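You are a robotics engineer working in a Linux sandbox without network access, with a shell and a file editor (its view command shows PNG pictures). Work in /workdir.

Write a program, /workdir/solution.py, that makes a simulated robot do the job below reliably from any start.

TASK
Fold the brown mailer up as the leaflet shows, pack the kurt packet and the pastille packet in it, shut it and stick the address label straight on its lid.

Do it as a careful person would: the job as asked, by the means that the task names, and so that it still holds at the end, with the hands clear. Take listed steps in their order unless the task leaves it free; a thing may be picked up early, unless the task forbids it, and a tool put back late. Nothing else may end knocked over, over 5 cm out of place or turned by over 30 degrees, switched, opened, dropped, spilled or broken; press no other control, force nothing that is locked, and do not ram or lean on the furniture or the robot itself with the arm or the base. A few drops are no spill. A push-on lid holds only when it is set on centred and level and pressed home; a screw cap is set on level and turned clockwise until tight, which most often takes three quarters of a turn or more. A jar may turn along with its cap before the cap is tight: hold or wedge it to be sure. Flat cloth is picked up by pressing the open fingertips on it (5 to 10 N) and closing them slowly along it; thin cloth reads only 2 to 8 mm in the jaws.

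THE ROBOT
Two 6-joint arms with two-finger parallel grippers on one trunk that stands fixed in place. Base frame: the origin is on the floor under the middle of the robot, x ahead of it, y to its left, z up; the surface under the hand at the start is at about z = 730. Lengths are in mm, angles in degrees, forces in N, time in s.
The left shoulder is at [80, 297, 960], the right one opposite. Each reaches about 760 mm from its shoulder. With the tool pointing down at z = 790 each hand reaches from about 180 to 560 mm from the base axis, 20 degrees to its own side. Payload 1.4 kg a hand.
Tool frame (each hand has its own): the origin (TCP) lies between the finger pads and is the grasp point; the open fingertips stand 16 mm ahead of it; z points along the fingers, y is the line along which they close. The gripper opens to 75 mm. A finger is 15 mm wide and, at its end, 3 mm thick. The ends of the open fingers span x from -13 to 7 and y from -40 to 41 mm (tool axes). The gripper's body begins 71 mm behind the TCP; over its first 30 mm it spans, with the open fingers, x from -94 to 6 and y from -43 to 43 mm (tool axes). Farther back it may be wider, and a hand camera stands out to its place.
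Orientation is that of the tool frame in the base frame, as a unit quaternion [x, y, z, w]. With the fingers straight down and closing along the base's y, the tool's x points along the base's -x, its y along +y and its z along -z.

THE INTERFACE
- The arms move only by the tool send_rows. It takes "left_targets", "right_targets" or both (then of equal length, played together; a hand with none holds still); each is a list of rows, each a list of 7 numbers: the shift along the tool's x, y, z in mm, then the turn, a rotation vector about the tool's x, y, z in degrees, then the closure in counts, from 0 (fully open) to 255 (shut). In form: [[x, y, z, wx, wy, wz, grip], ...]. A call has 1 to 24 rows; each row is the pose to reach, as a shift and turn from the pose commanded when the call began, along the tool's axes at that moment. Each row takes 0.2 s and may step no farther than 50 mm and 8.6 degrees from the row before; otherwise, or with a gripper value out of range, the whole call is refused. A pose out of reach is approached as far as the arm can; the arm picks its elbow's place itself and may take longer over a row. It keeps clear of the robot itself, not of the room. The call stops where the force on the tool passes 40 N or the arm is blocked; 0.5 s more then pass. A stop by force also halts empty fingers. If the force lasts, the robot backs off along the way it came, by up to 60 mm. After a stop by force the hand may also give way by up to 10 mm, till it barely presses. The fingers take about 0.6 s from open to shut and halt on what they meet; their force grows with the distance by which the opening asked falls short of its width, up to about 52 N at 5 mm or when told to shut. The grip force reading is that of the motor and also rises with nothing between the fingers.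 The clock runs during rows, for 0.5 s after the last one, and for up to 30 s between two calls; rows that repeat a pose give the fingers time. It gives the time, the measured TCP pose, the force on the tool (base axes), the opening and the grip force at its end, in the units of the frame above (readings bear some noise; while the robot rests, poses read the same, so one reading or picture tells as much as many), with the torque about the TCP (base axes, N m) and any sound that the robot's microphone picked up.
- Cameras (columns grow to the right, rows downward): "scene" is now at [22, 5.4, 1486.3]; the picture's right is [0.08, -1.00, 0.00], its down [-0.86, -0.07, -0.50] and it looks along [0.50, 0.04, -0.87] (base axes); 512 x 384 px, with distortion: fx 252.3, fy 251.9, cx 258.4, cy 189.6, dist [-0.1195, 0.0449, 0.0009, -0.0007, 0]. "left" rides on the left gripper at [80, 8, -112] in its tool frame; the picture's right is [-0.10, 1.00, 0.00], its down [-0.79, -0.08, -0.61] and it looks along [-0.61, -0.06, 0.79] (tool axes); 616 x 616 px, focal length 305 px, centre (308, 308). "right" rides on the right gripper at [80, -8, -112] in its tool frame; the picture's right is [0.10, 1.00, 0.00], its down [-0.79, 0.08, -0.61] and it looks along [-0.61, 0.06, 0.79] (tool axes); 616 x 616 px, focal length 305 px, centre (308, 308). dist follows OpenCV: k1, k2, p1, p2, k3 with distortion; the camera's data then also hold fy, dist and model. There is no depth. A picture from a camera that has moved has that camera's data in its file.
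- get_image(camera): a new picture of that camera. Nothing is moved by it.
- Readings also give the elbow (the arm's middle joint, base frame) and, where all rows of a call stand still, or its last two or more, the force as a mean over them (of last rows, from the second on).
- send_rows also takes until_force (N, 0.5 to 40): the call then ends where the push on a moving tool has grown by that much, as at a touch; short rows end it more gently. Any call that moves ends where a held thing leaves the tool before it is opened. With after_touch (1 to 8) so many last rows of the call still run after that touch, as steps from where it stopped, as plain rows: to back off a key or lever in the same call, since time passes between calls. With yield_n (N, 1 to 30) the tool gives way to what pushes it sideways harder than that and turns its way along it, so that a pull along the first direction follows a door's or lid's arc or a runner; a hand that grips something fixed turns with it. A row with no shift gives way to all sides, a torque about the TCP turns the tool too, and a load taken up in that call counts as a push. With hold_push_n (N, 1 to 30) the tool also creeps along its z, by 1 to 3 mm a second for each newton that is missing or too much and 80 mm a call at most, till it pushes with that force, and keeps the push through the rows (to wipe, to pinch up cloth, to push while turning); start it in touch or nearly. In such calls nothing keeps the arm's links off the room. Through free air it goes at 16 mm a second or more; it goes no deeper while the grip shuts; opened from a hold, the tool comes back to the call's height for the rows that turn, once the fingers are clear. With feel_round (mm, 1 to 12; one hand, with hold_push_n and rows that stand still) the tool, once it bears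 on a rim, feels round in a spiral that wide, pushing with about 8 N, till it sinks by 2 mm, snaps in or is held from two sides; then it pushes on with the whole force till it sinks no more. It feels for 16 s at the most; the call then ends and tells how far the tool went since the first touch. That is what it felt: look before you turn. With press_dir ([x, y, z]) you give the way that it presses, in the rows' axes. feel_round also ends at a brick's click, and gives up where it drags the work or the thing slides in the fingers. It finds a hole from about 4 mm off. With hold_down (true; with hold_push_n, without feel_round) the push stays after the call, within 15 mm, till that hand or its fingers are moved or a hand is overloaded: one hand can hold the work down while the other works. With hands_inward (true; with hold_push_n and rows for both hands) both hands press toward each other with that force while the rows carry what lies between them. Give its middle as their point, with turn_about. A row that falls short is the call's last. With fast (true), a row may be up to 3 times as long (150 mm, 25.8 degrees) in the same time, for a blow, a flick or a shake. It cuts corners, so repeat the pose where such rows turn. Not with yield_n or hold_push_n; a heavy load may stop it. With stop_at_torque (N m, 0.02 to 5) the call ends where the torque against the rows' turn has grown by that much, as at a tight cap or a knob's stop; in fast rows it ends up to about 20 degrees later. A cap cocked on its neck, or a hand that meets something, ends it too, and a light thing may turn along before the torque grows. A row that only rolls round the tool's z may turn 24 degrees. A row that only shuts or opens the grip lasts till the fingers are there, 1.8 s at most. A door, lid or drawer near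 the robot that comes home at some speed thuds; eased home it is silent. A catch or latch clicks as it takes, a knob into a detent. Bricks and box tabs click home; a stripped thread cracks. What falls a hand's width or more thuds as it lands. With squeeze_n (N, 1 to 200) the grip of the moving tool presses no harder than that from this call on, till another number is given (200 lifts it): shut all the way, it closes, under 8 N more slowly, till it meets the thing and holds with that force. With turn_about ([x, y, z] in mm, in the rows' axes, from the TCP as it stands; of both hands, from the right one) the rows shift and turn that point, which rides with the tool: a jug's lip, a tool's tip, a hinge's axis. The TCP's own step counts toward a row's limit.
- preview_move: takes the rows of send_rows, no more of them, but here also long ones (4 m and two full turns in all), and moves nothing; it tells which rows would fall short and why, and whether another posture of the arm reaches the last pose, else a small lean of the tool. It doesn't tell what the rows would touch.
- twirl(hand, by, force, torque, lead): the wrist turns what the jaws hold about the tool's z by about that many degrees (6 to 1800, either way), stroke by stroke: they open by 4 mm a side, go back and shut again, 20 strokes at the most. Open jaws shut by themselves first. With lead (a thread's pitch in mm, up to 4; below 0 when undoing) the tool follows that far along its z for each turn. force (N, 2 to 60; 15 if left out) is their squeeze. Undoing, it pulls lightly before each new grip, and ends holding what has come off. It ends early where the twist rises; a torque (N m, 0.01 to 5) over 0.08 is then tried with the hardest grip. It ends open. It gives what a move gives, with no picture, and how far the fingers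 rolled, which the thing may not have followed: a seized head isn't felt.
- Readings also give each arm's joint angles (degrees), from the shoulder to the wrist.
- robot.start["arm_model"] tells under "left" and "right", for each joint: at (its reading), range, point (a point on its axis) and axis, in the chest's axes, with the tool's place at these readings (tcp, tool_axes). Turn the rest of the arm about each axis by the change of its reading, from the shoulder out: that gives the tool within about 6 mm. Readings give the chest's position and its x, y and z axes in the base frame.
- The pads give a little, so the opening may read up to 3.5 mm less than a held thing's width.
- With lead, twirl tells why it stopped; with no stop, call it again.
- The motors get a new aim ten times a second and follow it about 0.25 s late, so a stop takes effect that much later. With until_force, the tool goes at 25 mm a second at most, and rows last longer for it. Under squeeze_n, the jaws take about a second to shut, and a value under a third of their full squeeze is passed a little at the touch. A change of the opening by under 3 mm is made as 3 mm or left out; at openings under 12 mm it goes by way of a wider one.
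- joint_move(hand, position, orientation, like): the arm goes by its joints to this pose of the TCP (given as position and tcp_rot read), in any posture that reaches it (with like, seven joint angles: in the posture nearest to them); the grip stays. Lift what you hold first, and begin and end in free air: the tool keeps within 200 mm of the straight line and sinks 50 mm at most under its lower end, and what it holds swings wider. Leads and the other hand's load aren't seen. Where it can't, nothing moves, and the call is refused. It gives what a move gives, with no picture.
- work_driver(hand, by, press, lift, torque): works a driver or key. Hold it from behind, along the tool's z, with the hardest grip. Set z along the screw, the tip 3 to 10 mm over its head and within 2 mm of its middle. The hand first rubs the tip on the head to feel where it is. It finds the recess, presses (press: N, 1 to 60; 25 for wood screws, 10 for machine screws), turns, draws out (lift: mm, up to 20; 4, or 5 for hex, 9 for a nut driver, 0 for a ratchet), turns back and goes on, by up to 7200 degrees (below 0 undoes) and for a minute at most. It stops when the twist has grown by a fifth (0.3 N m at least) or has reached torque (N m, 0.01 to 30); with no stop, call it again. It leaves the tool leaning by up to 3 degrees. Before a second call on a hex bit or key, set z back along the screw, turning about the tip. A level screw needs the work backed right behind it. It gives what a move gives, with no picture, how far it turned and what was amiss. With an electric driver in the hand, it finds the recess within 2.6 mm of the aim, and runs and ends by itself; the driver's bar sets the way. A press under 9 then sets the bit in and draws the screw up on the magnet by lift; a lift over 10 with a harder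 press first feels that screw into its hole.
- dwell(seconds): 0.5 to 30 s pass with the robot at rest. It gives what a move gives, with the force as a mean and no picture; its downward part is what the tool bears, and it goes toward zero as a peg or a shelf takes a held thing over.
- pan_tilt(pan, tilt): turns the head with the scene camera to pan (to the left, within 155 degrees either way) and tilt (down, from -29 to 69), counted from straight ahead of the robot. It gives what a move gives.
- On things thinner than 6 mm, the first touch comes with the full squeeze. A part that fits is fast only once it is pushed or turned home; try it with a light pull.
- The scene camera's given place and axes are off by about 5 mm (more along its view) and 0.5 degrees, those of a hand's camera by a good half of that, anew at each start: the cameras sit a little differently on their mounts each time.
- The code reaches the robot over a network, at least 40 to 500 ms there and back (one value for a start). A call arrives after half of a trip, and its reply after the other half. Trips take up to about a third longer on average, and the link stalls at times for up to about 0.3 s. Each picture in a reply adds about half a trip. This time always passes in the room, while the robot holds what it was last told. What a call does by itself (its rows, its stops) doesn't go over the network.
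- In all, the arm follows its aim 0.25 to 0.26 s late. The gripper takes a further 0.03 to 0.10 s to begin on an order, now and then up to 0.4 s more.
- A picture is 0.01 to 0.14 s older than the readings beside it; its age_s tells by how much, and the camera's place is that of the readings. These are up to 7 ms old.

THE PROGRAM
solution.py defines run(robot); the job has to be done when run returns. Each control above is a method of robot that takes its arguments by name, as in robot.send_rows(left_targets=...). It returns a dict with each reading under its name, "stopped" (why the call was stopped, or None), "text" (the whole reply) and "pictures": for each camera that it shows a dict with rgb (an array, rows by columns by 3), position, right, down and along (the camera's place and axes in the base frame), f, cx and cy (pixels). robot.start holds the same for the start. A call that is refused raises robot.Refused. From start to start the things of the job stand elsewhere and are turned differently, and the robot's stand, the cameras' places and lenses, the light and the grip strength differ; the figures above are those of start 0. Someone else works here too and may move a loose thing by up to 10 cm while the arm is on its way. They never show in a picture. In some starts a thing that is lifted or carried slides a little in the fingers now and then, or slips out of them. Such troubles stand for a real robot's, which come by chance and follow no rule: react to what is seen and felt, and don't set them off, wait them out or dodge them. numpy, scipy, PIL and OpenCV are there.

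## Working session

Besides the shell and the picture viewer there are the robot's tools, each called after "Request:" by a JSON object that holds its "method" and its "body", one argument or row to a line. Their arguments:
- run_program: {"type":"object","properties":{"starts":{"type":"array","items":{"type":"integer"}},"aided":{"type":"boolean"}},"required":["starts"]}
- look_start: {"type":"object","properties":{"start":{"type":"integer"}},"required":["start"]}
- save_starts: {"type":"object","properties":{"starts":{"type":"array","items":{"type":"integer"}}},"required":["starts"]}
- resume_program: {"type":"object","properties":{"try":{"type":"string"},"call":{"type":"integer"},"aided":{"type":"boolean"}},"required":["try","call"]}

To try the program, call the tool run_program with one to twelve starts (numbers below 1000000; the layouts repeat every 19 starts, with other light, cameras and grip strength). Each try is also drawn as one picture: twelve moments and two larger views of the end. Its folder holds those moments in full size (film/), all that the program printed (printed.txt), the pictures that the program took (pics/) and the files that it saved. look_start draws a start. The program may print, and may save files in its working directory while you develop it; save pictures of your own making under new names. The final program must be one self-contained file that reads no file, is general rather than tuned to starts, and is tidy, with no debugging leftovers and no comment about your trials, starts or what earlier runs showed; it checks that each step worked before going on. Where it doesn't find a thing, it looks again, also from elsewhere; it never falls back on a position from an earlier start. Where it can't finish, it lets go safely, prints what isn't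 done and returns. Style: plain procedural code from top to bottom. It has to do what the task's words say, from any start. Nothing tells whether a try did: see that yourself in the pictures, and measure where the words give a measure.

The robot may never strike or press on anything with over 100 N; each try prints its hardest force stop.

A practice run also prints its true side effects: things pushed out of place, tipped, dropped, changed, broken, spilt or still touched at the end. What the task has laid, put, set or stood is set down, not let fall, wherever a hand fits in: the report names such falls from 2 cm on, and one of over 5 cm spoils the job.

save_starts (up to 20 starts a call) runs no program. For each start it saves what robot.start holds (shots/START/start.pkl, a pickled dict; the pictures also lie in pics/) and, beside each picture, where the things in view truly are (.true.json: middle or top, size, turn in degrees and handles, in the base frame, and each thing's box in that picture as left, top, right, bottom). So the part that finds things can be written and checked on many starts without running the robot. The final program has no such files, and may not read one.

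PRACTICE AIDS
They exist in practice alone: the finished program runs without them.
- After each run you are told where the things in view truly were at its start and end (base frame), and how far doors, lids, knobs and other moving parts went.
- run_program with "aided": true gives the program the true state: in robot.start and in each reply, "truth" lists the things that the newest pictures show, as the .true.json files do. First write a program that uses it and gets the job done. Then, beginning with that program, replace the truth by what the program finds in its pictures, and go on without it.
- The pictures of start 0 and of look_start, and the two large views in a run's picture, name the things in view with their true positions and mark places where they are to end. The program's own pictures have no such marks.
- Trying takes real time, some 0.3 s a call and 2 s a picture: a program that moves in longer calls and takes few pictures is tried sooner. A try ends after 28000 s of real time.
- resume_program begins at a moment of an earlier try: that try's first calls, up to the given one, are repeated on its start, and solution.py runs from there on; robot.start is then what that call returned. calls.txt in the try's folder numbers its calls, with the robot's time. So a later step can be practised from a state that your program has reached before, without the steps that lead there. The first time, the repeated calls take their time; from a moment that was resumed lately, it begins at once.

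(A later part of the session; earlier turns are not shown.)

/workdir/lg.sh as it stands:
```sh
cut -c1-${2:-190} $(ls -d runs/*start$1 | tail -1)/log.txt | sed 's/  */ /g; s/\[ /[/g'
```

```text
truly, parts that move: brown mailer right outer wall turns from 90 (shut) to 0 (open) degrees: 0 at the start, 0 to 0 on the way, 0 at the end; brown mailer right wall top turns from 90 (shut) to 0 (open) degrees: 0 at the start, 0 to 0 on the way, 0 at the end; brown mailer right inner wall turns from 90 (shut) to 0 (open) degrees: 0 at the start, 0 to 0 on the way, 0 at the end; brown mailer right front ear turns from 90 (shut) to 0 (open) degrees: -0 at the start, -0 to -0 on the way, -0 at the end; brown mailer right back ear turns from 90 (shut) to 0 (open) degrees: 0 at the start, 0 to 0 on the way, 0 at the end; brown mailer front wall turns from 90 (shut) to 0 (open) degrees: 0 at the start, 0 to 0 on the way, 0 at the end; brown mailer back wall turns from 90 (shut) to 0 (open) degrees: -0 at the start, -0 to -0 on the way, -0 at the end; brown mailer left front ear turns from 90 (shut) to 0 (open) degrees: -0 at the start, -0 to -0 on the way, -0 at the end

start 196: the program ran to its end; ended at 174 s after 95 calls; force stops 1, the hardest at 40 N; side effects: kp box front is still touched; picture: runs/063_start196/film.png
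truly, at the start (base frame, mm): brown mailer middle [487.0, -114.0, 731.0], turned -131.0 degrees; kurt packet middle [380.0, 340.0, 740.0], turned 95.0 degrees; brown mailer inside top [490.0, -116.0, 733.0], turned -131.0 degrees; pastille packet middle [507.0, 196.0, 739.0], turned 40.0 degrees; address label middle [553.0, -481.0, 805.0], turned -81.0 degrees; brown mailer right front ear middle [335.0, -146.0, 731.0], turned to -0.0 degrees (shut 90.0, open 0.0); brown mailer right wall top middle [380.0, -238.0, 731.0], turned to 0.0 degrees (shut 90.0, open 0.0); brown mailer right outer wall middle [402.0, -212.0, 731.0], turned to 0.0 degrees (shut 90.0, open 0.0); brown mailer right inner wall middle [357.0, -264.0, 731.0], turned to 0.0 degrees (shut 90.0, open 0.0); brown mailer right back ear middle [478.0, -269.0, 731.0], turned to 0.0 degrees (shut 90.0, open 0.0); brown mailer front wall middle [415.0, -51.0, 731.0], turned to 0.0 degrees (shut 90.0, open 0.0); brown mailer back wall middle [560.0, -176.0, 731.0], turned to -0.0 degrees (shut 90.0, open 0.0); brown mailer left front ear middle [497.0, 41.0, 731.0], turned to -0.0 degrees (shut 90.0, open 0.0); brown mailer right lid wing middle [559.0, -322.0, 731.0], turned to 0.0 degrees (shut 90.0, open 0.0); brown mailer left outer wall middle [572.0, -15.0, 731.0], turned to 0.0 degrees (shut 90.0, open 0.0); brown mailer lid middle [631.0, -238.0, 731.0], turned to -0.0 degrees (shut 90.0, open 0.0)
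truly, at the end (base frame, mm): brown mailer middle [416.0, -17.0, 732.0], turned -9.0 degrees; kurt packet middle [340.0, 368.0, 740.0], turned 93.0 degrees; brown mailer inside top [417.0, -13.0, 733.0], turned -9.0 degrees; pastille packet middle [561.0, 348.0, 739.0], turned 43.0 degrees; address label middle [553.0, -481.0, 805.0], turned -81.0 degrees; brown mailer left outer wall middle [288.0, 3.0, 732.0], turned to 0.7 degrees (shut 90.0, open 0.0); brown mailer left wall top middle [253.0, 8.0, 732.0], turned to 0.1 degrees (shut 90.0, open 0.0); brown mailer back wall middle [429.0, 69.0, 753.0], turned to 43.9 degrees (shut 90.0, open 0.0); brown mailer left back ear middle [307.0, 87.0, 753.0], turned to 0.2 degrees (shut 90.0, open 0.0); brown mailer left inner wall middle [219.0, 13.0, 733.0], turned to 0.0 degrees (shut 90.0, open 0.0); brown mailer right outer wall middle [545.0, -36.0, 732.0], turned to 0.0 degrees (shut 90.0, open 0.0); brown mailer lid middle [439.0, 137.0, 818.0], turned to -1.1 degrees (shut 90.0, open 0.0); brown mailer right back ear middle [551.0, 50.0, 753.0], turned to 0.2 degrees (shut 90.0, open 0.0); brown mailer left lid wing middle [330.0, 154.0, 819.0], turned to 0.1 degrees (shut 90.0, open 0.0); brown mailer right inner wall middle [613.0, -46.0, 732.0], turned to 0.2 degrees (shut 90.0, open 0.0); brown mailer right lid wing middle [549.0, 121.0, 819.0], turned to 0.2 degrees (shut 90.0, open 0.0)
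truly, parts that move: brown mailer right front ear turns from 90 (shut) to 0 (open) degrees: -0 at the start, -1.2 to 0.4 on the way, -1.1 at the end; brown mailer right wall top turns from 90 (shut) to 0 (open) degrees: 0 at the start, 0 to 0.6 on the way, 0.1 at the end; brown mailer right outer wall turns from 90 (shut) to 0 (open) degrees: 0 at the start, -0.2 to 0.2 on the way, 0 at the end; brown mailer right inner wall turns from 90 (shut) to 0 (open) degrees: 0 at the start, 0 to 0.5 on the way, 0.2 at the end; brown mailer right back ear turns from 90 (shut) to 0 (open) degrees: 0 at the start, 0 to 0.3 on the way, 0.2 at the end; brown mailer front wall turns from 90 (shut) to 0 (open) degrees: 0 at the start, 0 to 90.3 on the way, 90.3 at the end; brown mailer back wall turns from 90 (shut) to 0 (open) degrees: -0 at the start, -0.1 to 47.8 on the way, 43.9 at the end; brown mailer left front ear turns from 90 (shut) to 0 (open) degrees: -0 at the start, -1.2 to 0.4 on the way, -1.2 at the end

start 197: the program ran to its end; ended at 325 s after 180 calls; force stops 0; side effects: none; picture: runs/063_start197/film.png
truly, at the start (base frame, mm): brown mailer middle [516.0, -15.0, 731.0], turned 89.0 degrees; kurt packet middle [331.0, 389.0, 740.0], turned 134.0 degrees; brown mailer inside top [512.0, -15.0, 733.0], turned 89.0 degrees; pastille packet middle [338.0, 219.0, 739.0], turned -111.0 degrees; address label middle [314.0, -317.0, 805.0], turned -108.0 degrees; brown mailer left lid wing middle [323.0, -121.0, 731.0], turned to 0.0 degrees (shut 90.0, open 0.0); brown mailer right lid wing middle [328.0, 100.0, 731.0], turned to 0.0 degrees (shut 90.0, open 0.0); brown mailer lid middle [326.0, -11.0, 731.0], turned to -0.0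 degrees (shut 90.0, open 0.0); brown mailer left back ear middle [419.0, -136.0, 731.0], turned to 0.0 degrees (shut 90.0, open 0.0); brown mailer right back ear middle [424.0, 111.0, 731.0], turned to 0.0 degrees (shut 90.0, open 0.0); brown mailer tuck flap middle [236.0, -9.0, 731.0], turned to -0.0 degrees (shut 90.0, open 0.0); brown mailer back wall middle [420.0, -13.0, 731.0], turned to -0.0 degrees (shut 90.0, open 0.0); brown mailer right inner wall middle [520.0, 184.0, 731.0], turned to 0.0 degrees (shut 90.0, open 0.0); brown mailer right wall top middle [520.0, 150.0, 731.0], turned to 0.0 degrees (shut 90.0, open 0.0); label feeder middle [346.0, -327.0, 767.0], turned -108.0 degrees; brown mailer right outer wall middle [519.0, 115.0, 731.0], turned to 0.0 degrees (shut 90.0, open 0.0)
truly, at the end (base frame, mm): brown mailer middle [420.0, -36.0, 731.0], turned -87.0 degrees; kurt packet middle [331.0, 389.0, 740.0], turned 134.0 degrees; brown mailer inside top [424.0, -36.0, 733.0], turned -87.0 degrees; pastille packet middle [473.0, 410.0, 739.0], turned -106.0 degrees; address label middle [314.0, -317.0, 805.0], turned -108.0 degrees; brown mailer right inner wall middle [430.0, -217.0, 789.0], turned to 0.4 degrees (shut 90.0, open 0.0); brown mailer left wall top middle [412.0, 103.0, 783.0], turned to 36.7 degrees (shut 90.0, open 0.0); brown mailer left inner wall middle [414.0, 75.0, 800.0], turned to 66.8 degrees (shut 90.0, open 0.0); brown mailer right wall top middle [429.0, -189.0, 769.0], turned to 0.4 degrees (shut 90.0, open 0.0); brown mailer left outer wall middle [413.0, 83.0, 756.0], turned to 50.1 degrees (shut 90.0, open 0.0); label feeder middle [346.0, -327.0, 767.0], turned -108.0 degrees; brown mailer right front ear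 middle [377.0, -141.0, 770.0], turned to 75.6 degrees (shut 90.0, open 0.0); brown mailer left front ear middle [366.0, 59.0, 770.0], turned to 85.1 degrees (shut 90.0, open 0.0); brown mailer right outer wall middle [427.0, -160.0, 749.0], turned to 34.3 degrees (shut 90.0, open 0.0); brown mailer left back ear middle [476.0, 64.0, 773.0], turned to 86.5 degrees (shut 90.0, open 0.0); brown mailer right back ear middle [487.0, -129.0, 773.0], turned to 86.4 degrees (shut 90.0, open 0.0)
truly, parts that move: brown mailer left lid wing turns from 90 (shut) to 0 (open) degrees: 0 at the start, 0 to 0.3 on the way, 0.3 at the end; brown mailer right lid wing turns from 90 (shut) to 0 (open) degrees: 0 at the start, 0 to 0.3 on the way, 0.3 at the end; brown mailer lid turns from 90 (shut) to 0 (open) degrees: -0 at the start, -1.1 to 25.2 on the way, -1.1 at the end; brown mailer left back ear turns from 90 (shut) to 0 (open) degrees: 0 at the start, 0 to 90 on the way, 86.5 at the end; brown mailer right back ear turns from 90 (shut) to 0 (open) degrees: 0 at the start, 0 to 97.9 on the way, 86.4 at the end; brown mailer tuck flap turns from 90 (shut) to 0 (open) degrees: -0 at the start, -1.3 to 6.9 on the way, -1.3 at the end; brown mailer back wall turns from 90 (shut) to 0 (open) degrees: -0 at the start, -0 to 84.3 on the way, 50.1 at the end; brown mailer right inner wall turns from 90 (shut) to 0 (open) degrees: 0 at the start, -0.1 to 1.4 on the way, 0.4 at the end

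start 198: the program ran to its end; ended at 247 s after 149 calls; force stops 0; side effects: none; picture: runs/063_start198/film.png
truly, at the start (base frame, mm): brown mailer middle [452.0, -290.0, 731.0], turned 11.0 degrees; kurt packet middle [418.0, 138.0, 740.0], turned 93.0 degrees; brown mailer inside top [451.0, -286.0, 733.0], turned 11.0 degrees; pastille packet middle [546.0, 114.0, 739.0], turned 90.0 degrees; address label middle [448.0, -530.0, 805.0], turned -114.0 degrees; brown mailer left front ear middle [348.0, -405.0, 731.0], turned to -0.0 degrees (shut 90.0, open 0.0); brown mailer left outer wall middle [324.0, -314.0, 731.0], turned to 0.0 degrees (shut 90.0, open 0.0); brown mailer front wall middle [470.0, -384.0, 731.0], turned to 0.0 degrees (shut 90.0, open 0.0); brown mailer left wall top middle [290.0, -320.0, 731.0], turned to 0.0 degrees (shut 90.0, open 0.0); brown mailer left inner wall middle [256.0, -327.0, 731.0], turned to 0.0 degrees (shut 90.0, open 0.0); label feeder middle [478.0, -544.0, 767.0], turned -114.0 degrees; brown mailer left back ear middle [313.0, -220.0, 731.0], turned to 0.0 degrees (shut 90.0, open 0.0); brown mailer back wall middle [434.0, -196.0, 731.0], turned to -0.0 degrees (shut 90.0, open 0.0); brown mailer right front ear middle [591.0, -360.0, 731.0], turned to -0.0 degrees (shut 90.0, open 0.0); brown mailer right outer wall middle [580.0, -266.0, 731.0], turned to 0.0 degrees (shut 90.0, open 0.0); brown mailer left lid wing middle [308.0, -123.0, 731.0], turned to 0.0 degrees (shut 90.0, open 0.0)
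truly, at the end (base frame, mm): brown mailer middle [418.0, -42.0, 731.0], turned -3.0 degrees; kurt packet middle [426.0, 294.0, 740.0], turned 87.0 degrees; brown mailer inside top [418.0, -38.0, 733.0], turned -3.0 degrees; pastille packet middle [576.0, 200.0, 739.0], turned 63.0 degrees; brown mailer tuck flap middle [433.0, 237.0, 732.0], turned to -0.1 degrees (shut 90.0, open 0.0); brown mailer back wall middle [423.0, 53.0, 731.0], turned to -0.0 degrees (shut 90.0, open 0.0); brown mailer front wall middle [413.0, -137.0, 732.0], turned to 0.2 degrees (shut 90.0, open 0.0); brown mailer lid middle [428.0, 147.0, 732.0], turned to 0.0 degrees (shut 90.0, open 0.0); brown mailer right outer wall middle [548.0, -49.0, 732.0], turned to 0.0 degrees (shut 90.0, open 0.0); brown mailer left outer wall middle [288.0, -35.0, 732.0], turned to 0.0 degrees (shut 90.0, open 0.0); brown mailer right lid wing middle [538.0, 142.0, 732.0], turned to 0.6 degrees (shut 90.0, open 0.0); brown mailer right back ear middle [546.0, 45.0, 732.0], turned to 0.3 degrees (shut 90.0, open 0.0); brown mailer left back ear middle [300.0, 58.0, 732.0], turned to 0.3 degrees (shut 90.0, open 0.0); brown mailer right front ear middle [536.0, -143.0, 732.0], turned to 0.3 degrees (shut 90.0, open 0.0); brown mailer right wall top middle [583.0, -51.0, 732.0], turned to -0.0 degrees (shut 90.0, open 0.0); brown mailer left front ear middle [290.0, -130.0, 732.0], turned to 0.4 degrees (shut 90.0, open 0.0)
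truly, parts that move: brown mailer left front ear turns from 90 (shut) to 0 (open) degrees: -0 at the start, -0 to 0.4 on the way, 0.4 at the end; brown mailer left outer wall turns from 90 (shut) to 0 (open) degrees: 0 at the start, 0 to 0.1 on the way, 0 at the end; brown mailer front wall turns from 90 (shut) to 0 (open) degrees: 0 at the start, 0 to 0.3 on the way, 0.2 at the end; brown mailer left wall top turns from 90 (shut) to 0 (open) degrees: 0 at the start, -0.1 to 0 on the way, -0.1 at the end; brown mailer left inner wall turns from 90 (shut) to 0 (open) degrees: 0 at the start, 0 to 0 on the way, 0 at the end; brown mailer left back ear turns from 90 (shut) to 0 (open) degrees: 0 at the start, 0 to 0.3 on the way, 0.3 at the end; brown mailer back wall turns from 90 (shut) to 0 (open) degrees: -0 at the start, -0 to 0.2 on the way, -0 at the end; brown mailer right front ear turns from 90 (shut) to 0 (open) degrees: -0 at the start, -0 to 0.3 on the way, 0.3 at the end

start 199: the program ran to its end; ended at 360 s after 197 calls; force stops 0; side effects: none; picture: runs/063_start199/film.png
truly, at the start (base frame, mm): brown mailer middle [459.0, -32.0, 731.0], turned 139.0 degrees; kurt packet middle [446.0, 298.0, 740.0], turned -68.0 degrees; brown mailer inside top [456.0, -35.0, 733.0], turned 139.0 degrees; pastille packet middle [685.0, 240.0, 739.0], turned 7.0 degrees; address label middle [534.0, -424.0, 805.0], turned -60.0 degrees; brown mailer lid middle [334.0, -175.0, 731.0], turned to -0.0 degrees (shut 90.0, open 0.0); brown mailer right lid wing middle [250.0, -103.0, 731.0], turned to 0.0 degrees (shut 90.0, open 0.0); brown mailer tuck flap middle [275.0, -243.0, 731.0], turned to -0.0 degrees (shut 90.0, open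 0.0); brown mailer back wall middle [396.0, -104.0, 731.0], turned to -0.0 degrees (shut 90.0, open 0.0); brown mailer right back ear middle [304.0, -22.0, 731.0], turned to 0.0 degrees (shut 90.0, open 0.0); brown mailer left lid wing middle [417.0, -249.0, 731.0], turned to 0.0 degrees (shut 90.0, open 0.0); brown mailer left back ear middle [490.0, -184.0, 731.0], turned to 0.0 degrees (shut 90.0, open 0.0); brown mailer right outer wall middle [361.0, 53.0, 731.0], turned to 0.0 degrees (shut 90.0, open 0.0); brown mailer right wall top middle [335.0, 76.0, 731.0], turned to 0.0 degrees (shut 90.0, open 0.0); brown mailer right inner wall middle [309.0, 99.0, 731.0], turned to 0.0 degrees (shut 90.0, open 0.0); brown mailer left outer wall middle [557.0, -118.0, 731.0], turned to 0.0 degrees (shut 90.0, open 0.0)
truly, at the end (base frame, mm): brown mailer middle [422.0, -24.0, 731.0], turned -89.0 degrees; kurt packet middle [458.0, 413.0, 740.0], turned -68.0 degrees; brown mailer inside top [426.0, -24.0, 733.0], turned -89.0 degrees; pastille packet middle [560.0, 336.0, 739.0], turned 3.0 degrees; address label middle [534.0, -424.0, 805.0], turned -60.0 degrees; brown mailer right inner wall middle [424.0, -204.0, 792.0], turned to 0.5 degrees (shut 90.0, open 0.0); brown mailer left wall top middle [420.0, 113.0, 785.0], turned to 28.5 degrees (shut 90.0, open 0.0); brown mailer left inner wall middle [420.0, 86.0, 803.0], turned to 71.5 degrees (shut 90.0, open 0.0); brown mailer right wall top middle [424.0, -176.0, 771.0], turned to 0.3 degrees (shut 90.0, open 0.0); brown mailer left outer wall middle [420.0, 93.0, 757.0], turned to 52.6 degrees (shut 90.0, open 0.0); brown mailer right outer wall middle [423.0, -148.0, 750.0], turned to 36.3 degrees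 (shut 90.0, open 0.0); brown mailer right front ear middle [375.0, -121.0, 770.0], turned to 87.1 degrees (shut 90.0, open 0.0); brown mailer left front ear middle [372.0, 73.0, 770.0], turned to 84.2 degrees (shut 90.0, open 0.0); brown mailer left back ear middle [482.0, 73.0, 773.0], turned to 86.2 degrees (shut 90.0, open 0.0); brown mailer right back ear middle [485.0, -120.0, 773.0], turned to 86.2 degrees (shut 90.0, open 0.0); brown mailer left lid wing middle [567.0, 88.0, 828.0], turned to 0.1 degrees (shut 90.0, open 0.0)
truly, parts that move: brown mailer lid turns from 90 (shut) to 0 (open) degrees: -0 at the start, -1.1 to 24.4 on the way, -1.1 at the end; brown mailer right lid wing turns from 90 (shut) to 0 (open) degrees: 0 at the start, 0 to 0.4 on the way, 0.4 at the end; brown mailer tuck flap turns from 90 (shut) to 0 (open) degrees: -0 at the start, -1.4 to 6.2 on the way, -1.4 at the end; brown mailer back wall turns from 90 (shut) to 0 (open) degrees: -0 at the start, -0 to 82.9 on the way, 49.7 at the end; brown mailer right back ear turns from 90 (shut) to 0 (open) degrees: 0 at the start, 0 to 92.8 on the way, 86.2 at the end; brown mailer left lid wing turns from 90 (shut) to 0 (open) degrees: 0 at the start, 0 to 0.2 on the way, 0.1 at the end; brown mailer left back ear turns from 90 (shut) to 0 (open) degrees: 0 at the start, 0 to 113.5 on the way, 86.2 at the end; brown mailer right outer wall turns from 90 (shut) to 0 (open) degrees: 0 at the start, 0 to 41.4 on the way, 36.3 at the end

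start 202: the program ran to its end; ended at 46 s after 32 calls; force stops 0; side effects: none; picture: runs/063_start202/film.png
truly, at the start (base frame, mm): brown mailer middle [427.0, 150.0, 731.0], turned -168.0 degrees; kurt packet middle [365.0, 518.0, 740.0], turned 108.0 degrees; brown mailer inside top [428.0, 146.0, 733.0], turned -168.0 degrees; pastille packet middle [348.0, 385.0, 739.0], turned -83.0 degrees; address label middle [418.0, -325.0, 805.0], turned -64.0 degrees; brown mailer right back ear middle [326.0, 31.0, 731.0], turned to 0.0 degrees (shut 90.0, open 0.0); brown mailer right lid wing middle [360.0, -60.0, 731.0], turned to 0.0 degrees (shut 90.0, open 0.0); brown mailer right inner wall middle [233.0, 107.0, 731.0], turned to 0.0 degrees (shut 90.0, open 0.0); brown mailer right wall top middle [266.0, 115.0, 731.0], turned to 0.0 degrees (shut 90.0, open 0.0); brown mailer right outer wall middle [300.0, 122.0, 731.0], turned to 0.0 degrees (shut 90.0, open 0.0); brown mailer back wall middle [448.0, 56.0, 731.0], turned to -0.0 degrees (shut 90.0, open 0.0); brown mailer lid middle [467.0, -36.0, 731.0], turned to -0.0 degrees (shut 90.0, open 0.0); brown mailer right front ear middle [286.0, 216.0, 731.0], turned to -0.0 degrees (shut 90.0, open 0.0); brown mailer front wall middle [407.0, 243.0, 731.0], turned to 0.0 degrees (shut 90.0, open 0.0); brown mailer tuck flap middle [487.0, -124.0, 731.0], turned to -0.0 degrees (shut 90.0, open 0.0); brown mailer left front ear middle [528.0, 268.0, 731.0], turned to -0.0 degrees (shut 90.0, open 0.0)
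truly, at the end (base frame, mm): brown mailer middle [427.0, 150.0, 731.0], turned -168.0 degrees; kurt packet middle [365.0, 518.0, 740.0], turned 108.0 degrees; brown mailer inside top [428.0, 146.0, 733.0], turned -168.0 degrees; pastille packet middle [348.0, 385.0, 739.0], turned -83.0 degrees; address label middle [418.0, -325.0, 805.0], turned -64.0 degrees; label feeder middle [447.0, -311.0, 767.0], turned -64.0 degrees; brown mailer right lid wing middle [360.0, -60.0, 731.0], turned to 0.0 degrees (shut 90.0, open 0.0); brown mailer tuck flap middle [487.0, -124.0, 731.0], turned to -0.0 degrees (shut 90.0, open 0.0); brown mailer lid middle [467.0, -36.0, 731.0], turned to -0.0 degrees (shut 90.0, open 0.0); brown mailer right back ear middle [326.0, 31.0, 731.0], turned to 0.0 degrees (shut 90.0, open 0.0); brown mailer back wall middle [448.0, 56.0, 731.0], turned to -0.0 degrees (shut 90.0, open 0.0); brown mailer left lid wing middle [576.0, -13.0, 731.0], turned to 0.0 degrees (shut 90.0, open 0.0); brown mailer right front ear middle [286.0, 216.0, 731.0], turned to -0.0 degrees (shut 90.0, open 0.0); brown mailer right wall top middle [266.0, 115.0, 731.0], turned to 0.0 degrees (shut 90.0, open 0.0); brown mailer right inner wall middle [233.0, 107.0, 731.0], turned to 0.0 degrees (shut 90.0, open 0.0); brown mailer right outer wall middle [300.0, 122.0, 731.0], turned to 0.0 degrees (shut 90.0, open 0.0)
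truly, parts that move: brown mailer right back ear turns from 90 (shut) to 0 (open) degrees: 0 at the start, 0 to 0 on the way, 0 at the end; brown mailer right lid wing turns from 90 (shut) to 0 (open) degrees: 0 at the start, 0 to 0 on the way, 0 at the end; brown mailer right inner wall turns from 90 (shut) to 0 (open) degrees: 0 at the start, 0 to 0 on the way, 0 at the end; brown mailer right wall top turns from 90 (shut) to 0 (open) degrees: 0 at the start, 0 to 0 on the way, 0 at the end; brown mailer right outer wall turns from 90 (shut) to 0 (open) degrees: 0 at the start, 0 to 0 on the way, 0 at the end; brown mailer back wall turns from 90 (shut) to 0 (open) degrees: -0 at the start, -0 to -0 on the way, -0 at the end; brown mailer lid turns from 90 (shut) to 0 (open) degrees: -0 at the start, -0 to -0 on the way, -0 at the end; brown mailer right front ear turns from 90 (shut) to 0 (open) degrees: -0 at the start, -0 to -0 on the way, -0 at the end

start 203: the program ran to its end; ended at 477 s after 269 calls; force stops 0; side effects: none; picture: runs/063_start203/film.png
truly, at the start (base frame, mm): brown mailer middle [391.0, -179.0, 731.0], turned 32.0 degrees; kurt packet middle [415.0, 165.0, 740.0], turned 116.0 degrees; brown mailer inside top [389.0, -176.0, 733.0], turned 32.0 degrees; pastille packet middle [408.0, 401.0, 739.0], turned 174.0 degrees; address label middle [277.0, -508.0, 805.0], turned -86.0 degrees; brown mailer tuck flap middle [241.0, 57.0, 731.0], turned to -0.0 degrees (shut 90.0, open 0.0); brown mailer lid middle [289.0, -19.0, 731.0], turned to -0.0 degrees (shut 90.0, open 0.0); brown mailer right lid wing middle [382.0, 41.0, 731.0], turned to 0.0 degrees (shut 90.0, open 0.0); brown mailer left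 outer wall middle [281.0, -249.0, 731.0], turned to 0.0 degrees (shut 90.0, open 0.0); brown mailer left wall top middle [252.0, -267.0, 731.0], turned to 0.0 degrees (shut 90.0, open 0.0); brown mailer left lid wing middle [195.0, -77.0, 731.0], turned to 0.0 degrees (shut 90.0, open 0.0); brown mailer left front ear middle [337.0, -325.0, 731.0], turned to -0.0 degrees (shut 90.0, open 0.0); brown mailer left back ear middle [236.0, -166.0, 731.0], turned to 0.0 degrees (shut 90.0, open 0.0); brown mailer back wall middle [339.0, -98.0, 731.0], turned to -0.0 degrees (shut 90.0, open 0.0); brown mailer left inner wall middle [223.0, -286.0, 731.0], turned to 0.0 degrees (shut 90.0, open 0.0); brown mailer front wall middle [442.0, -259.0, 731.0], turned to 0.0 degrees (shut 90.0, open 0.0)
truly, at the end (base frame, mm): brown mailer middle [466.0, -41.0, 731.0], turned -122.0 degrees; kurt packet middle [481.0, -14.0, 743.0], turned 53.0 degrees; brown mailer inside top [470.0, -43.0, 733.0], turned -122.0 degrees; pastille packet middle [453.0, -72.0, 742.0], turned 58.0 degrees; address label middle [277.0, -508.0, 805.0], turned -86.0 degrees; brown mailer left wall top middle [517.0, 40.0, 795.0], turned to 81.0 degrees (shut 90.0, open 0.0); brown mailer left lid wing middle [517.0, 31.0, 828.0], turned to 87.1 degrees (shut 90.0, open 0.0); brown mailer tuck flap middle [431.0, -19.0, 902.0], turned to 22.1 degrees (shut 90.0, open 0.0); brown mailer left outer wall middle [519.0, 42.0, 763.0], turned to 89.6 degrees (shut 90.0, open 0.0); brown mailer left inner wall middle [515.0, 36.0, 765.0], turned to 98.3 degrees (shut 90.0, open 0.0); brown mailer lid middle [486.0, -53.0, 842.0], turned to 40.1 degrees (shut 90.0, open 0.0); brown mailer front wall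 middle [412.0, -7.0, 763.0], turned to 89.5 degrees (shut 90.0, open 0.0); brown mailer right lid wing middle [424.0, -118.0, 828.0], turned to 87.2 degrees (shut 90.0, open 0.0); brown mailer back wall middle [521.0, -75.0, 763.0], turned to 90.3 degrees (shut 90.0, open 0.0); brown mailer right wall top middle [416.0, -122.0, 795.0], turned to 82.2 degrees (shut 90.0, open 0.0); brown mailer right inner wall middle [418.0, -119.0, 764.0], turned to 97.1 degrees (shut 90.0, open 0.0)
truly, parts that move: brown mailer tuck flap turns from 90 (shut) to 0 (open) degrees: -0 at the start, -3.6 to 46.7 on the way, 22.1 at the end; brown mailer lid turns from 90 (shut) to 0 (open) degrees: -0 at the start, -1 to 48.9 on the way, 40.1 at the end; brown mailer right lid wing turns from 90 (shut) to 0 (open) degrees: 0 at the start, -0.3 to 97.1 on the way, 87.2 at the end; brown mailer left outer wall turns from 90 (shut) to 0 (open) degrees: 0 at the start, -0.1 to 90.4 on the way, 89.6 at the end; brown mailer left wall top turns from 90 (shut) to 0 (open) degrees: 0 at the start, -0.1 to 99.6 on the way, 81 at the end; brown mailer left lid wing turns from 90 (shut) to 0 (open) degrees: 0 at the start, -1.3 to 95.8 on the way, 87.1 at the end; brown mailer left front ear turns from 90 (shut) to 0 (open) degrees: -0 at the start, -1.1 to 90 on the way, 89.6 at the end; brown mailer left back ear turns from 90 (shut) to 0 (open) degrees: 0 at the start, 0 to 90 on the way, 89.6 at the end

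start 204: the program ran to its end; ended at 194 s after 109 calls; force stops 1, the hardest at 40 N; side effects: none; picture: runs/063_start204/film.png
truly, at the start (base frame, mm): brown mailer middle [331.0, -115.0, 731.0], turned -107.0 degrees; kurt packet middle [355.0, 296.0, 740.0], turned 173.0 degrees; brown mailer inside top [335.0, -117.0, 733.0], turned -107.0 degrees; pastille packet middle [527.0, 162.0, 739.0], turned 154.0 degrees; address label middle [358.0, -437.0, 805.0], turned -60.0 degrees; brown mailer right outer wall middle [294.0, -240.0, 731.0], turned to 0.0 degrees (shut 90.0, open 0.0); brown mailer left inner wall middle [388.0, 75.0, 731.0], turned to 0.0 degrees (shut 90.0, open 0.0); brown mailer left wall top middle [378.0, 42.0, 731.0], turned to 0.0 degrees (shut 90.0, open 0.0); brown mailer left front ear middle [276.0, 30.0, 731.0], turned to -0.0 degrees (shut 90.0, open 0.0); brown mailer right back ear middle [386.0, -261.0, 731.0], turned to 0.0 degrees (shut 90.0, open 0.0); brown mailer left outer wall middle [368.0, 9.0, 731.0], turned to 0.0 degrees (shut 90.0, open 0.0); brown mailer right wall top middle [284.0, -273.0, 731.0], turned to 0.0 degrees (shut 90.0, open 0.0); brown mailer back wall middle [423.0, -143.0, 731.0], turned to -0.0 degrees (shut 90.0, open 0.0); brown mailer right inner wall middle [274.0, -306.0, 731.0], turned to 0.0 degrees (shut 90.0, open 0.0); brown mailer right front ear middle [206.0, -207.0, 731.0], turned to -0.0 degrees (shut 90.0, open 0.0); brown mailer front wall middle [240.0, -88.0, 731.0], turned to 0.0 degrees (shut 90.0, open 0.0)
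truly, at the end (base frame, mm): brown mailer middle [420.0, -55.0, 732.0], turned -8.0 degrees; kurt packet middle [335.0, 360.0, 740.0], turned 173.0 degrees; brown mailer inside top [421.0, -51.0, 733.0], turned -8.0 degrees; pastille packet middle [543.0, 382.0, 739.0], turned 154.0 degrees; address label middle [358.0, -437.0, 805.0], turned -60.0 degrees; brown mailer back wall middle [433.0, 40.0, 735.0], turned to 5.9 degrees (shut 90.0, open 0.0); brown mailer right outer wall middle [549.0, -73.0, 732.0], turned to 0.0 degrees (shut 90.0, open 0.0); brown mailer right back ear middle [555.0, 22.0, 735.0], turned to 0.2 degrees (shut 90.0, open 0.0); brown mailer front wall middle [407.0, -149.0, 732.0], turned to 1.0 degrees (shut 90.0, open 0.0); brown mailer right wall top middle [583.0, -77.0, 732.0], turned to -0.0 degrees (shut 90.0, open 0.0); brown mailer right front ear middle [530.0, -165.0, 732.0], turned to 0.2 degrees (shut 90.0, open 0.0); brown mailer lid middle [446.0, 132.0, 749.0], turned to 4.3 degrees (shut 90.0, open 0.0); brown mailer left outer wall middle [291.0, -37.0, 732.0], turned to 0.1 degrees (shut 90.0, open 0.0); brown mailer right inner wall middle [617.0, -82.0, 732.0], turned to -0.0 degrees (shut 90.0, open 0.0); brown mailer left back ear middle [310.0, 55.0, 735.0], turned to 0.3 degrees (shut 90.0, open 0.0); brown mailer right lid wing middle [555.0, 118.0, 749.0], turned to 0.2 degrees (shut 90.0, open 0.0)
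truly, parts that move: brown mailer right outer wall turns from 90 (shut) to 0 (open) degrees: 0 at the start, -0.1 to 0 on the way, 0 at the end; brown mailer left inner wall turns from 90 (shut) to 0 (open) degrees: 0 at the start, 0 to 0.1 on the way, 0.1 at the end; brown mailer left wall top turns from 90 (shut) to 0 (open) degrees: 0 at the start, 0 to 0.2 on the way, -0 at the end; brown mailer left front ear turns from 90 (shut) to 0 (open) degrees: -0 at the start, -0 to 0.4 on the way, 0.3 at the end; brown mailer right back ear turns from 90 (shut) to 0 (open) degrees: 0 at the start, 0 to 0.3 on the way, 0.2 at the end; brown mailer left outer wall turns from 90 (shut) to 0 (open) degrees: 0 at the start, -0.1 to 0.1 on the way, 0.1 at the end; brown mailer right wall top turns from 90 (shut) to 0 (open) degrees: 0 at the start, 0 to 0 on the way, -0 at the end; brown mailer back wall turns from 90 (shut) to 0 (open) degrees: -0 at the start, -0.5 to 13.7 on the way, 5.9 at the end

start 205: the program ran to its end; ended at 543 s after 306 calls; force stops 0; side effects: kp box lid is still touched; picture: runs/063_start205/film.png
truly, at the start (base frame, mm): brown mailer middle [391.0, -62.0, 731.0], turned 131.0 degrees; kurt packet middle [325.0, 248.0, 740.0], turned 111.0 degrees; brown mailer inside top [388.0, -65.0, 733.0], turned 131.0 degrees; pastille packet middle [374.0, 454.0, 739.0], turned -32.0 degrees; address label middle [295.0, -416.0, 805.0], turned -111.0 degrees; brown mailer back wall middle [319.0, -125.0, 731.0], turned to -0.0 degrees (shut 90.0, open 0.0); brown mailer right back ear middle [238.0, -31.0, 731.0], turned to 0.0 degrees (shut 90.0, open 0.0); brown mailer lid middle [248.0, -187.0, 731.0], turned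 to -0.0 degrees (shut 90.0, open 0.0); brown mailer right outer wall middle [305.0, 36.0, 731.0], turned to 0.0 degrees (shut 90.0, open 0.0); brown mailer right lid wing middle [174.0, -104.0, 731.0], turned to 0.0 degrees (shut 90.0, open 0.0); brown mailer left back ear middle [401.0, -217.0, 731.0], turned to 0.0 degrees (shut 90.0, open 0.0); brown mailer right wall top middle [282.0, 62.0, 731.0], turned to 0.0 degrees (shut 90.0, open 0.0); brown mailer front wall middle [462.0, 0.0, 731.0], turned to 0.0 degrees (shut 90.0, open 0.0); brown mailer left outer wall middle [476.0, -160.0, 731.0], turned to 0.0 degrees (shut 90.0, open 0.0); brown mailer left lid wing middle [320.0, -271.0, 731.0], turned to 0.0 degrees (shut 90.0, open 0.0); brown mailer right inner wall middle [260.0, 88.0, 731.0], turned to 0.0 degrees (shut 90.0, open 0.0)
truly, at the end (base frame, mm): brown mailer middle [482.0, 46.0, 731.0], turned -90.0 degrees; address label middle [295.0, -416.0, 805.0], turned -111.0 degrees; brown mailer left wall top middle [483.0, 141.0, 795.0], turned to 84.1 degrees (shut 90.0, open 0.0); brown mailer left lid wing middle [483.0, 133.0, 769.0], turned to 89.0 degrees (shut 90.0, open 0.0); brown mailer left inner wall middle [483.0, 137.0, 764.0], turned to 95.2 degrees (shut 90.0, open 0.0); brown mailer left outer wall middle [483.0, 144.0, 763.0], turned to 89.6 degrees (shut 90.0, open 0.0); brown mailer lid middle [483.0, 46.0, 793.0], turned to 91.3 degrees (shut 90.0, open 0.0); brown mailer back wall middle [546.0, 45.0, 763.0], turned to 90.5 degrees (shut 90.0, open 0.0); brown mailer tuck flap middle [421.0, 46.0, 763.0], turned to 88.3 degrees (shut 90.0, open 0.0); brown mailer front wall middle [418.0, 46.0, 763.0], turned to 89.3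 degrees (shut 90.0, open 0.0); brown mailer right wall top middle [482.0, -50.0, 795.0], turned to 81.3 degrees (shut 90.0, open 0.0); brown mailer right lid wing middle [482.0, -42.0, 769.0], turned to 89.0 degrees (shut 90.0, open 0.0); brown mailer right front ear middle [446.0, -49.0, 762.0], turned to 89.6 degrees (shut 90.0, open 0.0); brown mailer right inner wall middle [482.0, -46.0, 765.0], turned to 98.0 degrees (shut 90.0, open 0.0); brown mailer right outer wall middle [482.0, -53.0, 763.0], turned to 89.6 degrees (shut 90.0, open 0.0); leaflet middle [695.0, 356.0, 863.0], turned -91.0 degrees
truly, parts that move: brown mailer back wall turns from 90 (shut) to 0 (open) degrees: -0 at the start, -0.1 to 91.2 on the way, 90.5 at the end; brown mailer right back ear turns from 90 (shut) to 0 (open) degrees: 0 at the start, 0 to 93.1 on the way, 89.6 at the end; brown mailer lid turns from 90 (shut) to 0 (open) degrees: -0 at the start, -0.5 to 91.4 on the way, 91.3 at the end; brown mailer right outer wall turns from 90 (shut) to 0 (open) degrees: 0 at the start, -0.2 to 90.4 on the way, 89.6 at the end; brown mailer right lid wing turns from 90 (shut) to 0 (open) degrees: 0 at the start, -1.3 to 95.2 on the way, 89 at the end; brown mailer left back ear turns from 90 (shut) to 0 (open) degrees: 0 at the start, 0 to 90 on the way, 89.6 at the end; brown mailer right wall top turns from 90 (shut) to 0 (open) degrees: 0 at the start, 0 to 99.4 on the way, 81.3 at the end; brown mailer front wall turns from 90 (shut) to 0 (open) degrees: 0 at the start, 0 to 92.1 on the way, 89.3 at the end

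start 207: the program crashed; ended at 193 s after 122 calls; force stops 1, the hardest at 40 N; side effects: none; picture: runs/063_start207/film.png
truly, at the start (base frame, mm): brown mailer middle [356.0, -79.0, 731.0], turned -56.0 degrees; kurt packet middle [273.0, 404.0, 740.0], turned 1.0 degrees; brown mailer inside top [359.0, -77.0, 733.0], turned -56.0 degrees; pastille packet middle [418.0, 266.0, 739.0], turned 55.0 degrees; address label middle [298.0, -365.0, 805.0], turned -120.0 degrees; brown mailer right outer wall middle [428.0, -187.0, 731.0], turned to 0.0 degrees (shut 90.0, open 0.0); brown mailer right front ear middle [346.0, -234.0, 731.0], turned to -0.0 degrees (shut 90.0, open 0.0); brown mailer front wall middle [277.0, -132.0, 731.0], turned to 0.0 degrees (shut 90.0, open 0.0); brown mailer right wall top middle [447.0, -216.0, 731.0], turned to 0.0 degrees (shut 90.0, open 0.0); brown mailer left lid wing middle [453.0, 119.0, 731.0], turned to 0.0 degrees (shut 90.0, open 0.0); brown mailer right inner wall middle [466.0, -245.0, 731.0], turned to 0.0 degrees (shut 90.0, open 0.0); brown mailer left back ear middle [366.0, 76.0, 731.0], turned to 0.0 degrees (shut 90.0, open 0.0); brown mailer right back ear middle [503.0, -130.0, 731.0], turned to 0.0 degrees (shut 90.0, open 0.0); brown mailer back wall middle [435.0, -26.0, 731.0], turned to -0.0 degrees (shut 90.0, open 0.0); brown mailer left inner wall middle [246.0, 87.0, 731.0], turned to 0.0 degrees (shut 90.0, open 0.0); brown mailer left front ear middle [209.0, -28.0, 731.0], turned to -0.0 degrees (shut 90.0, open 0.0)
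truly, at the end (base frame, mm): brown mailer middle [371.0, -41.0, 731.0], turned -27.0 degrees; kurt packet middle [273.0, 404.0, 740.0], turned 1.0 degrees; brown mailer inside top [373.0, -38.0, 733.0], turned -27.0 degrees; pastille packet middle [440.0, 388.0, 739.0], turned 55.0 degrees; address label middle [298.0, -365.0, 805.0], turned -120.0 degrees; brown mailer left front ear middle [227.0, -53.0, 759.0], turned to -1.1 degrees (shut 90.0, open 0.0); brown mailer right front ear middle [447.0, -165.0, 759.0], turned to -1.1 degrees (shut 90.0, open 0.0); brown mailer right outer wall middle [487.0, -100.0, 732.0], turned to 0.1 degrees (shut 90.0, open 0.0); brown mailer right back ear middle [521.0, -20.0, 751.0], turned to 0.3 degrees (shut 90.0, open 0.0); brown mailer right wall top middle [518.0, -116.0, 732.0], turned to -0.0 degrees (shut 90.0, open 0.0); brown mailer right inner wall middle [549.0, -131.0, 732.0], turned to -0.0 degrees (shut 90.0, open 0.0); brown mailer right lid wing middle [541.0, 48.0, 819.0], turned to 0.3 degrees (shut 90.0, open 0.0); brown mailer front wall middle [337.0, -109.0, 760.0], turned to 67.6 degrees (shut 90.0, open 0.0); brown mailer left outer wall middle [255.0, 18.0, 732.0], turned to 0.4 degrees (shut 90.0, open 0.0); brown mailer left wall top middle [224.0, 34.0, 732.0], turned to 0.0 degrees (shut 90.0, open 0.0); brown mailer back wall middle [411.0, 37.0, 752.0], turned to 41.1 degrees (shut 90.0, open 0.0)
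truly, parts that move: brown mailer right outer wall turns from 90 (shut) to 0 (open) degrees: 0 at the start, 0 to 0.4 on the way, 0.1 at the end; brown mailer right front ear turns from 90 (shut) to 0 (open) degrees: -0 at the start, -1.1 to 0.1 on the way, -1.1 at the end; brown mailer front wall turns from 90 (shut) to 0 (open) degrees: 0 at the start, 0 to 89.8 on the way, 67.6 at the end; brown mailer right wall top turns from 90 (shut) to 0 (open) degrees: 0 at the start, -0.1 to 0 on the way, -0 at the end; brown mailer left lid wing turns from 90 (shut) to 0 (open) degrees: 0 at the start, 0 to 0.5 on the way, 0.5 at the end; brown mailer right inner wall turns from 90 (shut) to 0 (open) degrees: 0 at the start, -0.1 to 0 on the way, -0 at the end; brown mailer left back ear turns from 90 (shut) to 0 (open) degrees: 0 at the start, 0 to 0.4 on the way, 0.3 at the end; brown mailer right back ear turns from 90 (shut) to 0 (open) degrees: 0 at the start, 0 to 0.3 on the way, 0.3 at the end
line 1910, in <lambda>
    def ears(h): attempt(lambda:(fold_ears(h),S.box.update(front=59,back=36)),lambda:chk({},**{h+'_front_ear':72,h+'_back_ear':72}),2)
                                 ~~~~~~~~~^^^
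  File "solution.py", line 1378, in fold_ears
    fly(routes)
    ~~~^^^^^^^^
  File "solution.py", line 358, in fly
    raise Stopped('an arm met something on its way')
<run_path>.Stopped: an arm met something on its way

During handling of the above exception, another exception occurred:

Traceback (most recent call last):
  File "solution.py", line 1942, in run
    try: work()
         ~~~~^^
  File "solution.py", line 1938, in work
    f();S.stage=k+1;checkpoint(name);say('   ',str(angles()).replace("'",'').replace(': ',''))
    ~^^
  File "solution.py", line 1928, in <lambda>
    ('carry',s_carry),('earsR',lambda:ears('right')),('sideR',lambda:side('right')),('shift',s_shift),('earsL',lambda:ears('left')),('sideL',lambda:side('left')),
                                      ~~~~^^^^^^^^^
  File "solution.py", line 1910, in ears
    def ears(h): attempt(lambda:(fold_ears(h),S.box.update(front=59,back=36)),lambda:chk({},**{h+'_front_ear':72,h+'_back_ear':72}),2)
                 ~~~~~~~^^^^^^^^^^^^^^^^^^^^^^^^^^^^^^^^^^^^^^^^^^^^^^^^^^^^^^^^^^^^^^^^^^^^^^^^^^^^^^^^^^^^^^^^^^^^^^^^^^^^^^^^^^^^^^
  File "solution.py", line 1900, in attempt
    except Stopped as e: say('  FAILED stop',S.last['stopped'],S.last['time_s']);recover()
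                                                                                 ~~~~~~~^^
  File "solution.py", line 930, in recover
    anchor(h)
    ~~~~~~^^^
  File "solution.py", line 380, in anchor
    heard(S.robot.joint_move(hand=h, position=T[:3, 3].tolist(), orientation=Rot.from_matrix(T[:3, :3]).as_quat().tolist(),
          ~~~~~~~~~~~~~~~~~~^^^^^^^^^^^^^^^^^^^^^^^^^^^^^^^^^^^^^^^^^^^^^^^^^^^^^^^^^^^^^^^^^^^^^^^^^^^^^^^^^^^^^^^^^^^^^^^
Refused: it found no way there; nothing moved
```

```bash
cd /workdir; for d in runs/063_*; do echo "$d $(grep -a CHECKPOINT $d/log.txt | tail -1) | $(grep -aE 'FAILED|GAVE' $d/log.txt | cut -c1-90 | tr '\n' ';')"; done
```

```text
runs/063_start190 CHECKPOINT earsR 216.2 |   FAILED stop stopped in row 4 (right hand): the force on the tool passed its limit at 41 ;  FAILED right outer 0.0;  FAILED right outer 0.7;GAVE UP check 251.7 None;
runs/063_start191 CHECKPOINT shift 282.8 |   FAILED place;  FAILED left front ear 8.0;  FAILED left back ear 0.3;  FAILED left back ear 0.3;GAVE UP check 334.9 None;
runs/063_start192  | GAVE UP the kurt packet was not found 54.5 None;
runs/063_start196 CHECKPOINT back 164.0 | GAVE UP an arm met something 174.3 stopped in row 4 (left hand): the force on the tool pas;
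runs/063_start197 CHECKPOINT sideL 253.1 |   FAILED left inner 66.8;  FAILED left top 36.7;  FAILED left outer 50.1;GAVE UP check 324.5 None;
runs/063_start198 CHECKPOINT ready 153.7 | GAVE UP the lid could not be lifted off the table 246.3 None;
runs/063_start199 CHECKPOINT sideL 288.9 |   FAILED left inner 71.5;  FAILED left top 28.5;  FAILED left outer 52.6;GAVE UP check 359.9 None;
runs/063_start202  | GAVE UP the pastille packet was not found 45.7 None;
runs/063_start203 CHECKPOINT tuck 457.3 |   FAILED tuck 22.1;  FAILED tuck 22.1;GAVE UP check 476.8 None;
runs/063_start204 CHECKPOINT lift 129.1 |   FAILED front 1.2;  FAILED front 1.1;  FAILED front 1.0;GAVE UP check 193.5 None;
runs/063_start205 CHECKPOINT label 542.5 | 
runs/063_start207 CHECKPOINT carry 175.7 |   FAILED stop stopped in row 5 (right hand): the force on the tool passed its limit at 40 ;  FAILED back 9.8;  FAILED place;  FAILED right front ear -1.1;  FAILED right back ear 0.3;  FAILED stop stopped in row 1 (left hand): the arm was blocked (arm near the other arm); ;
```

```bash
cd /workdir; for s in 198 204 196 207 190; do echo "== $s"; grep -avE "^ *\{|stroke|park|places" runs/063_start$s/log.txt | sed 's/±[0-9.]*//g; s/CHECKPOINT/CK/; s/share //' | cut -c1-150 | tail -16; done
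```

```text
== 198
  LOOK 1 t146 0.90 x 460(460) y -130(-130) yaw 8(8)
  LOOK 2 t154 0.72 x 418(418) y -45(-45) yaw -3(-3)
CK ready 153.7
  overrun 32.0
  LOOK 3 t169 0.79 x 417(418) y -45(-45) yaw -3(-3) back 6(-0) lid -6(0) tuck 4(-0)
  overrun 31.0
  LOOK 4 t184 0.72 x 415(418) y -45(-44) yaw -3(-3) back 7(0) lid -6(-0) tuck -0(-0)
  overrun 34.0
  LOOK 5 t200 0.77 x 417(418) y -45(-44) yaw -3(-3) back 6(0) lid -12(-0) tuck 22(-0)
  overrun 33.0
  LOOK 6 t216 0.80 x 415(418) y -46(-43) yaw -3(-3) back 7(0) lid -6(0) tuck -3(-0)
  overrun 29.0
  LOOK 7 t231 0.76 x 414(418) y -44(-43) yaw -3(-3) back 7(0) lid -6(0) tuck -3(-0)
  overrun 34.0
  LOOK 8 t246 0.83 x 417(418) y -45(-42) yaw -3(-3) back 7(-0) lid -6(0) tuck 0(-0)
GAVE UP the lid could not be lifted off the table 246.3 None
== 204
  overrun 4.0
  TEXT 97.7 ['stopped in row 13 (left hand): the force on the tool passed its limit at 40 N (the readings are from after the stop); the commanded pose
  overrun 34.0
  LOOK 4 t116 0.73 x 413(420) y -42(-45) yaw -8(-8) back -5(-0) lid 19(6) tuck -7(0)
  LOOK 5 t129 0.83 x 408(420) y -52(-55) yaw -9(-9) back 17(6) lid -4(6) tuck -1(1)
CK lift 129.1
  felt 101.0
  LOOK 6 t151 0.65 x 415(420) y -53(-55) yaw -8(-8) back 8(6) lid 3(4)
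  FAILED front 1.2
  felt 100.0
  LOOK 7 t172 0.63 x 415(420) y -53(-55) yaw -7(-8) back 9(6) lid 3(5)
  FAILED front 1.1
  felt 100.0
  LOOK 8 t194 0.65 x 415(420) y -53(-55) yaw -7(-8) back 9(6) lid 2(4)
  FAILED front 1.0
GAVE UP check 193.5 None
== 196
  LOOK 1 t68 0.76 x 430(432) y -58(-55) yaw -76(-77)
  LOOK 2 t78 0.72 x 416(418) y 9(11) yaw -10(-11)
  LOOK 3 t86 0.82 x 411(412) y -14(-12) yaw -5(-6)
CK ready 86.0
  overrun 3.0
  LOOK 4 t111 0.73 x 406(412) y -13(-12) yaw -6(-6) back 11(11) lid 9(8) tuck 2(1)
CK lift 110.7
  felt 60.0
  LOOK 5 t134 0.84 x 412(413) y -14(-11) yaw -4(-5) back 10(10) lid 7(5)
CK front 133.6
  LOOK 6 t150 0.72 x 410(415) y -9(-7) yaw -5(-5) back 35(34) lid 7(8) tuck 2(-0)
CK stand 149.9
  LOOK 7 t164 0.76 x 411(415) y -11(-7) yaw -5(-5) back 49(48) lid -1(-1) tuck -7(-1)
CK back 164.0
  TEXT 174.3 ['stopped in row 4 (left hand): the force on the tool passed its limit at 40 N (the readings are from after the stop); the commanded pose
GAVE UP an arm met something 174.3 stopped in row 4 (left hand): the force on the tool passed its limit at 40 N (the readings are from after the stop)
== 207
beyond reach right [506.1 -47.9 740. ] [15.  92.6 12.3 76.7 47.3 -3.1]
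beyond reach right [501.1 -51.7 746. ] [14.8 91.9 12.3 77.6 47.3 -3.4]
  TEXT 184.2 ['right hand out of reach, approached as far as the arm can: row 1 (row 1: the arm would meet the other arm; short by 18.0 mm and 1.0 deg
  TEXT 185.1 ['right hand out of reach, approached as far as the arm can: row 1 (row 1: the arm would meet the other arm; short by 42.0 mm and 3.0 deg
  TEXT 186.1 ['left hand out of reach, approached as far as the arm can: row 1 (row 1: the arm would meet the other arm; short by 42.0 mm and 8.0 degr
  LOOK 10 t187 0.08 x 361(371) y 29(-41) yaw -59(-27)
  FAILED right front ear -1.1
  FAILED right back ear 0.3
  TEXT 189.4 ['left hand out of reach, approached as far as the arm can: row 1 (row 1: the arm would meet the other arm; short by 8.0 mm and 0.0 degre
  FAILED stop stopped in row 1 (left hand): the arm was blocked (arm near the other arm); the commanded pose is now the measured one 189.4
beyond reach right [471.1 -65.1 851.5] [23.  71.1 20.3 89.6 75.2 -2.2]
beyond reach right [471.1 -65.1 851.5] [23.  71.1 20.3 89.6 75.2 -2.2]
beyond reach right [471.1 -65.1 851.5] [23.  71.1 20.3 89.6 75.2 -2.2]
beyond reach right [473.7 -76.9 889.6] [22.3 73.  12.3 95.9 75.2 -2.9]
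beyond reach right [473.7 -76.9 889.6] [21.7 71.  12.3 98.2 75.1 -3.6]
beyond reach right [473.7 -76.9 889.6] [21.7 71.  12.3 98.2 75.1 -3.6]
== 190
CK front 138.9
  LOOK 7 t156 0.83 x 408(415) y -9(-9) yaw -9(-8) back 33(35) lid 10(8) tuck 1(-0)
CK stand 156.4
  LOOK 8 t172 0.93 x 407(415) y -12(-9) yaw -9(-8) back 47(45) lid 0(2) tuck 2(-1)
CK back 171.7
  LOOK 9 t192 0.94 x 432(438) y 36(35) yaw -89(-89) back 42(42)
CK carry 191.9
  LOOK 10 t216 0.69 x 435(438) y 35(35) yaw -89(-89)
CK earsR 216.2
  TEXT 226.4 ['stopped in row 4 (right hand): the force on the tool passed its limit at 41 N (the readings are from after the stop); the commanded pos
  FAILED stop stopped in row 4 (right hand): the force on the tool passed its limit at 41 N (the readings are from after the stop); the commanded pose
  LOOK 11 t231 0.36 x 463(422) y 59(36) yaw -91(-90)
  FAILED right outer 0.0
  LOOK 12 t252 0.57 x 455(459) y 47(47) yaw -90(-90)
  FAILED right outer 0.7
GAVE UP check 251.7 None
```

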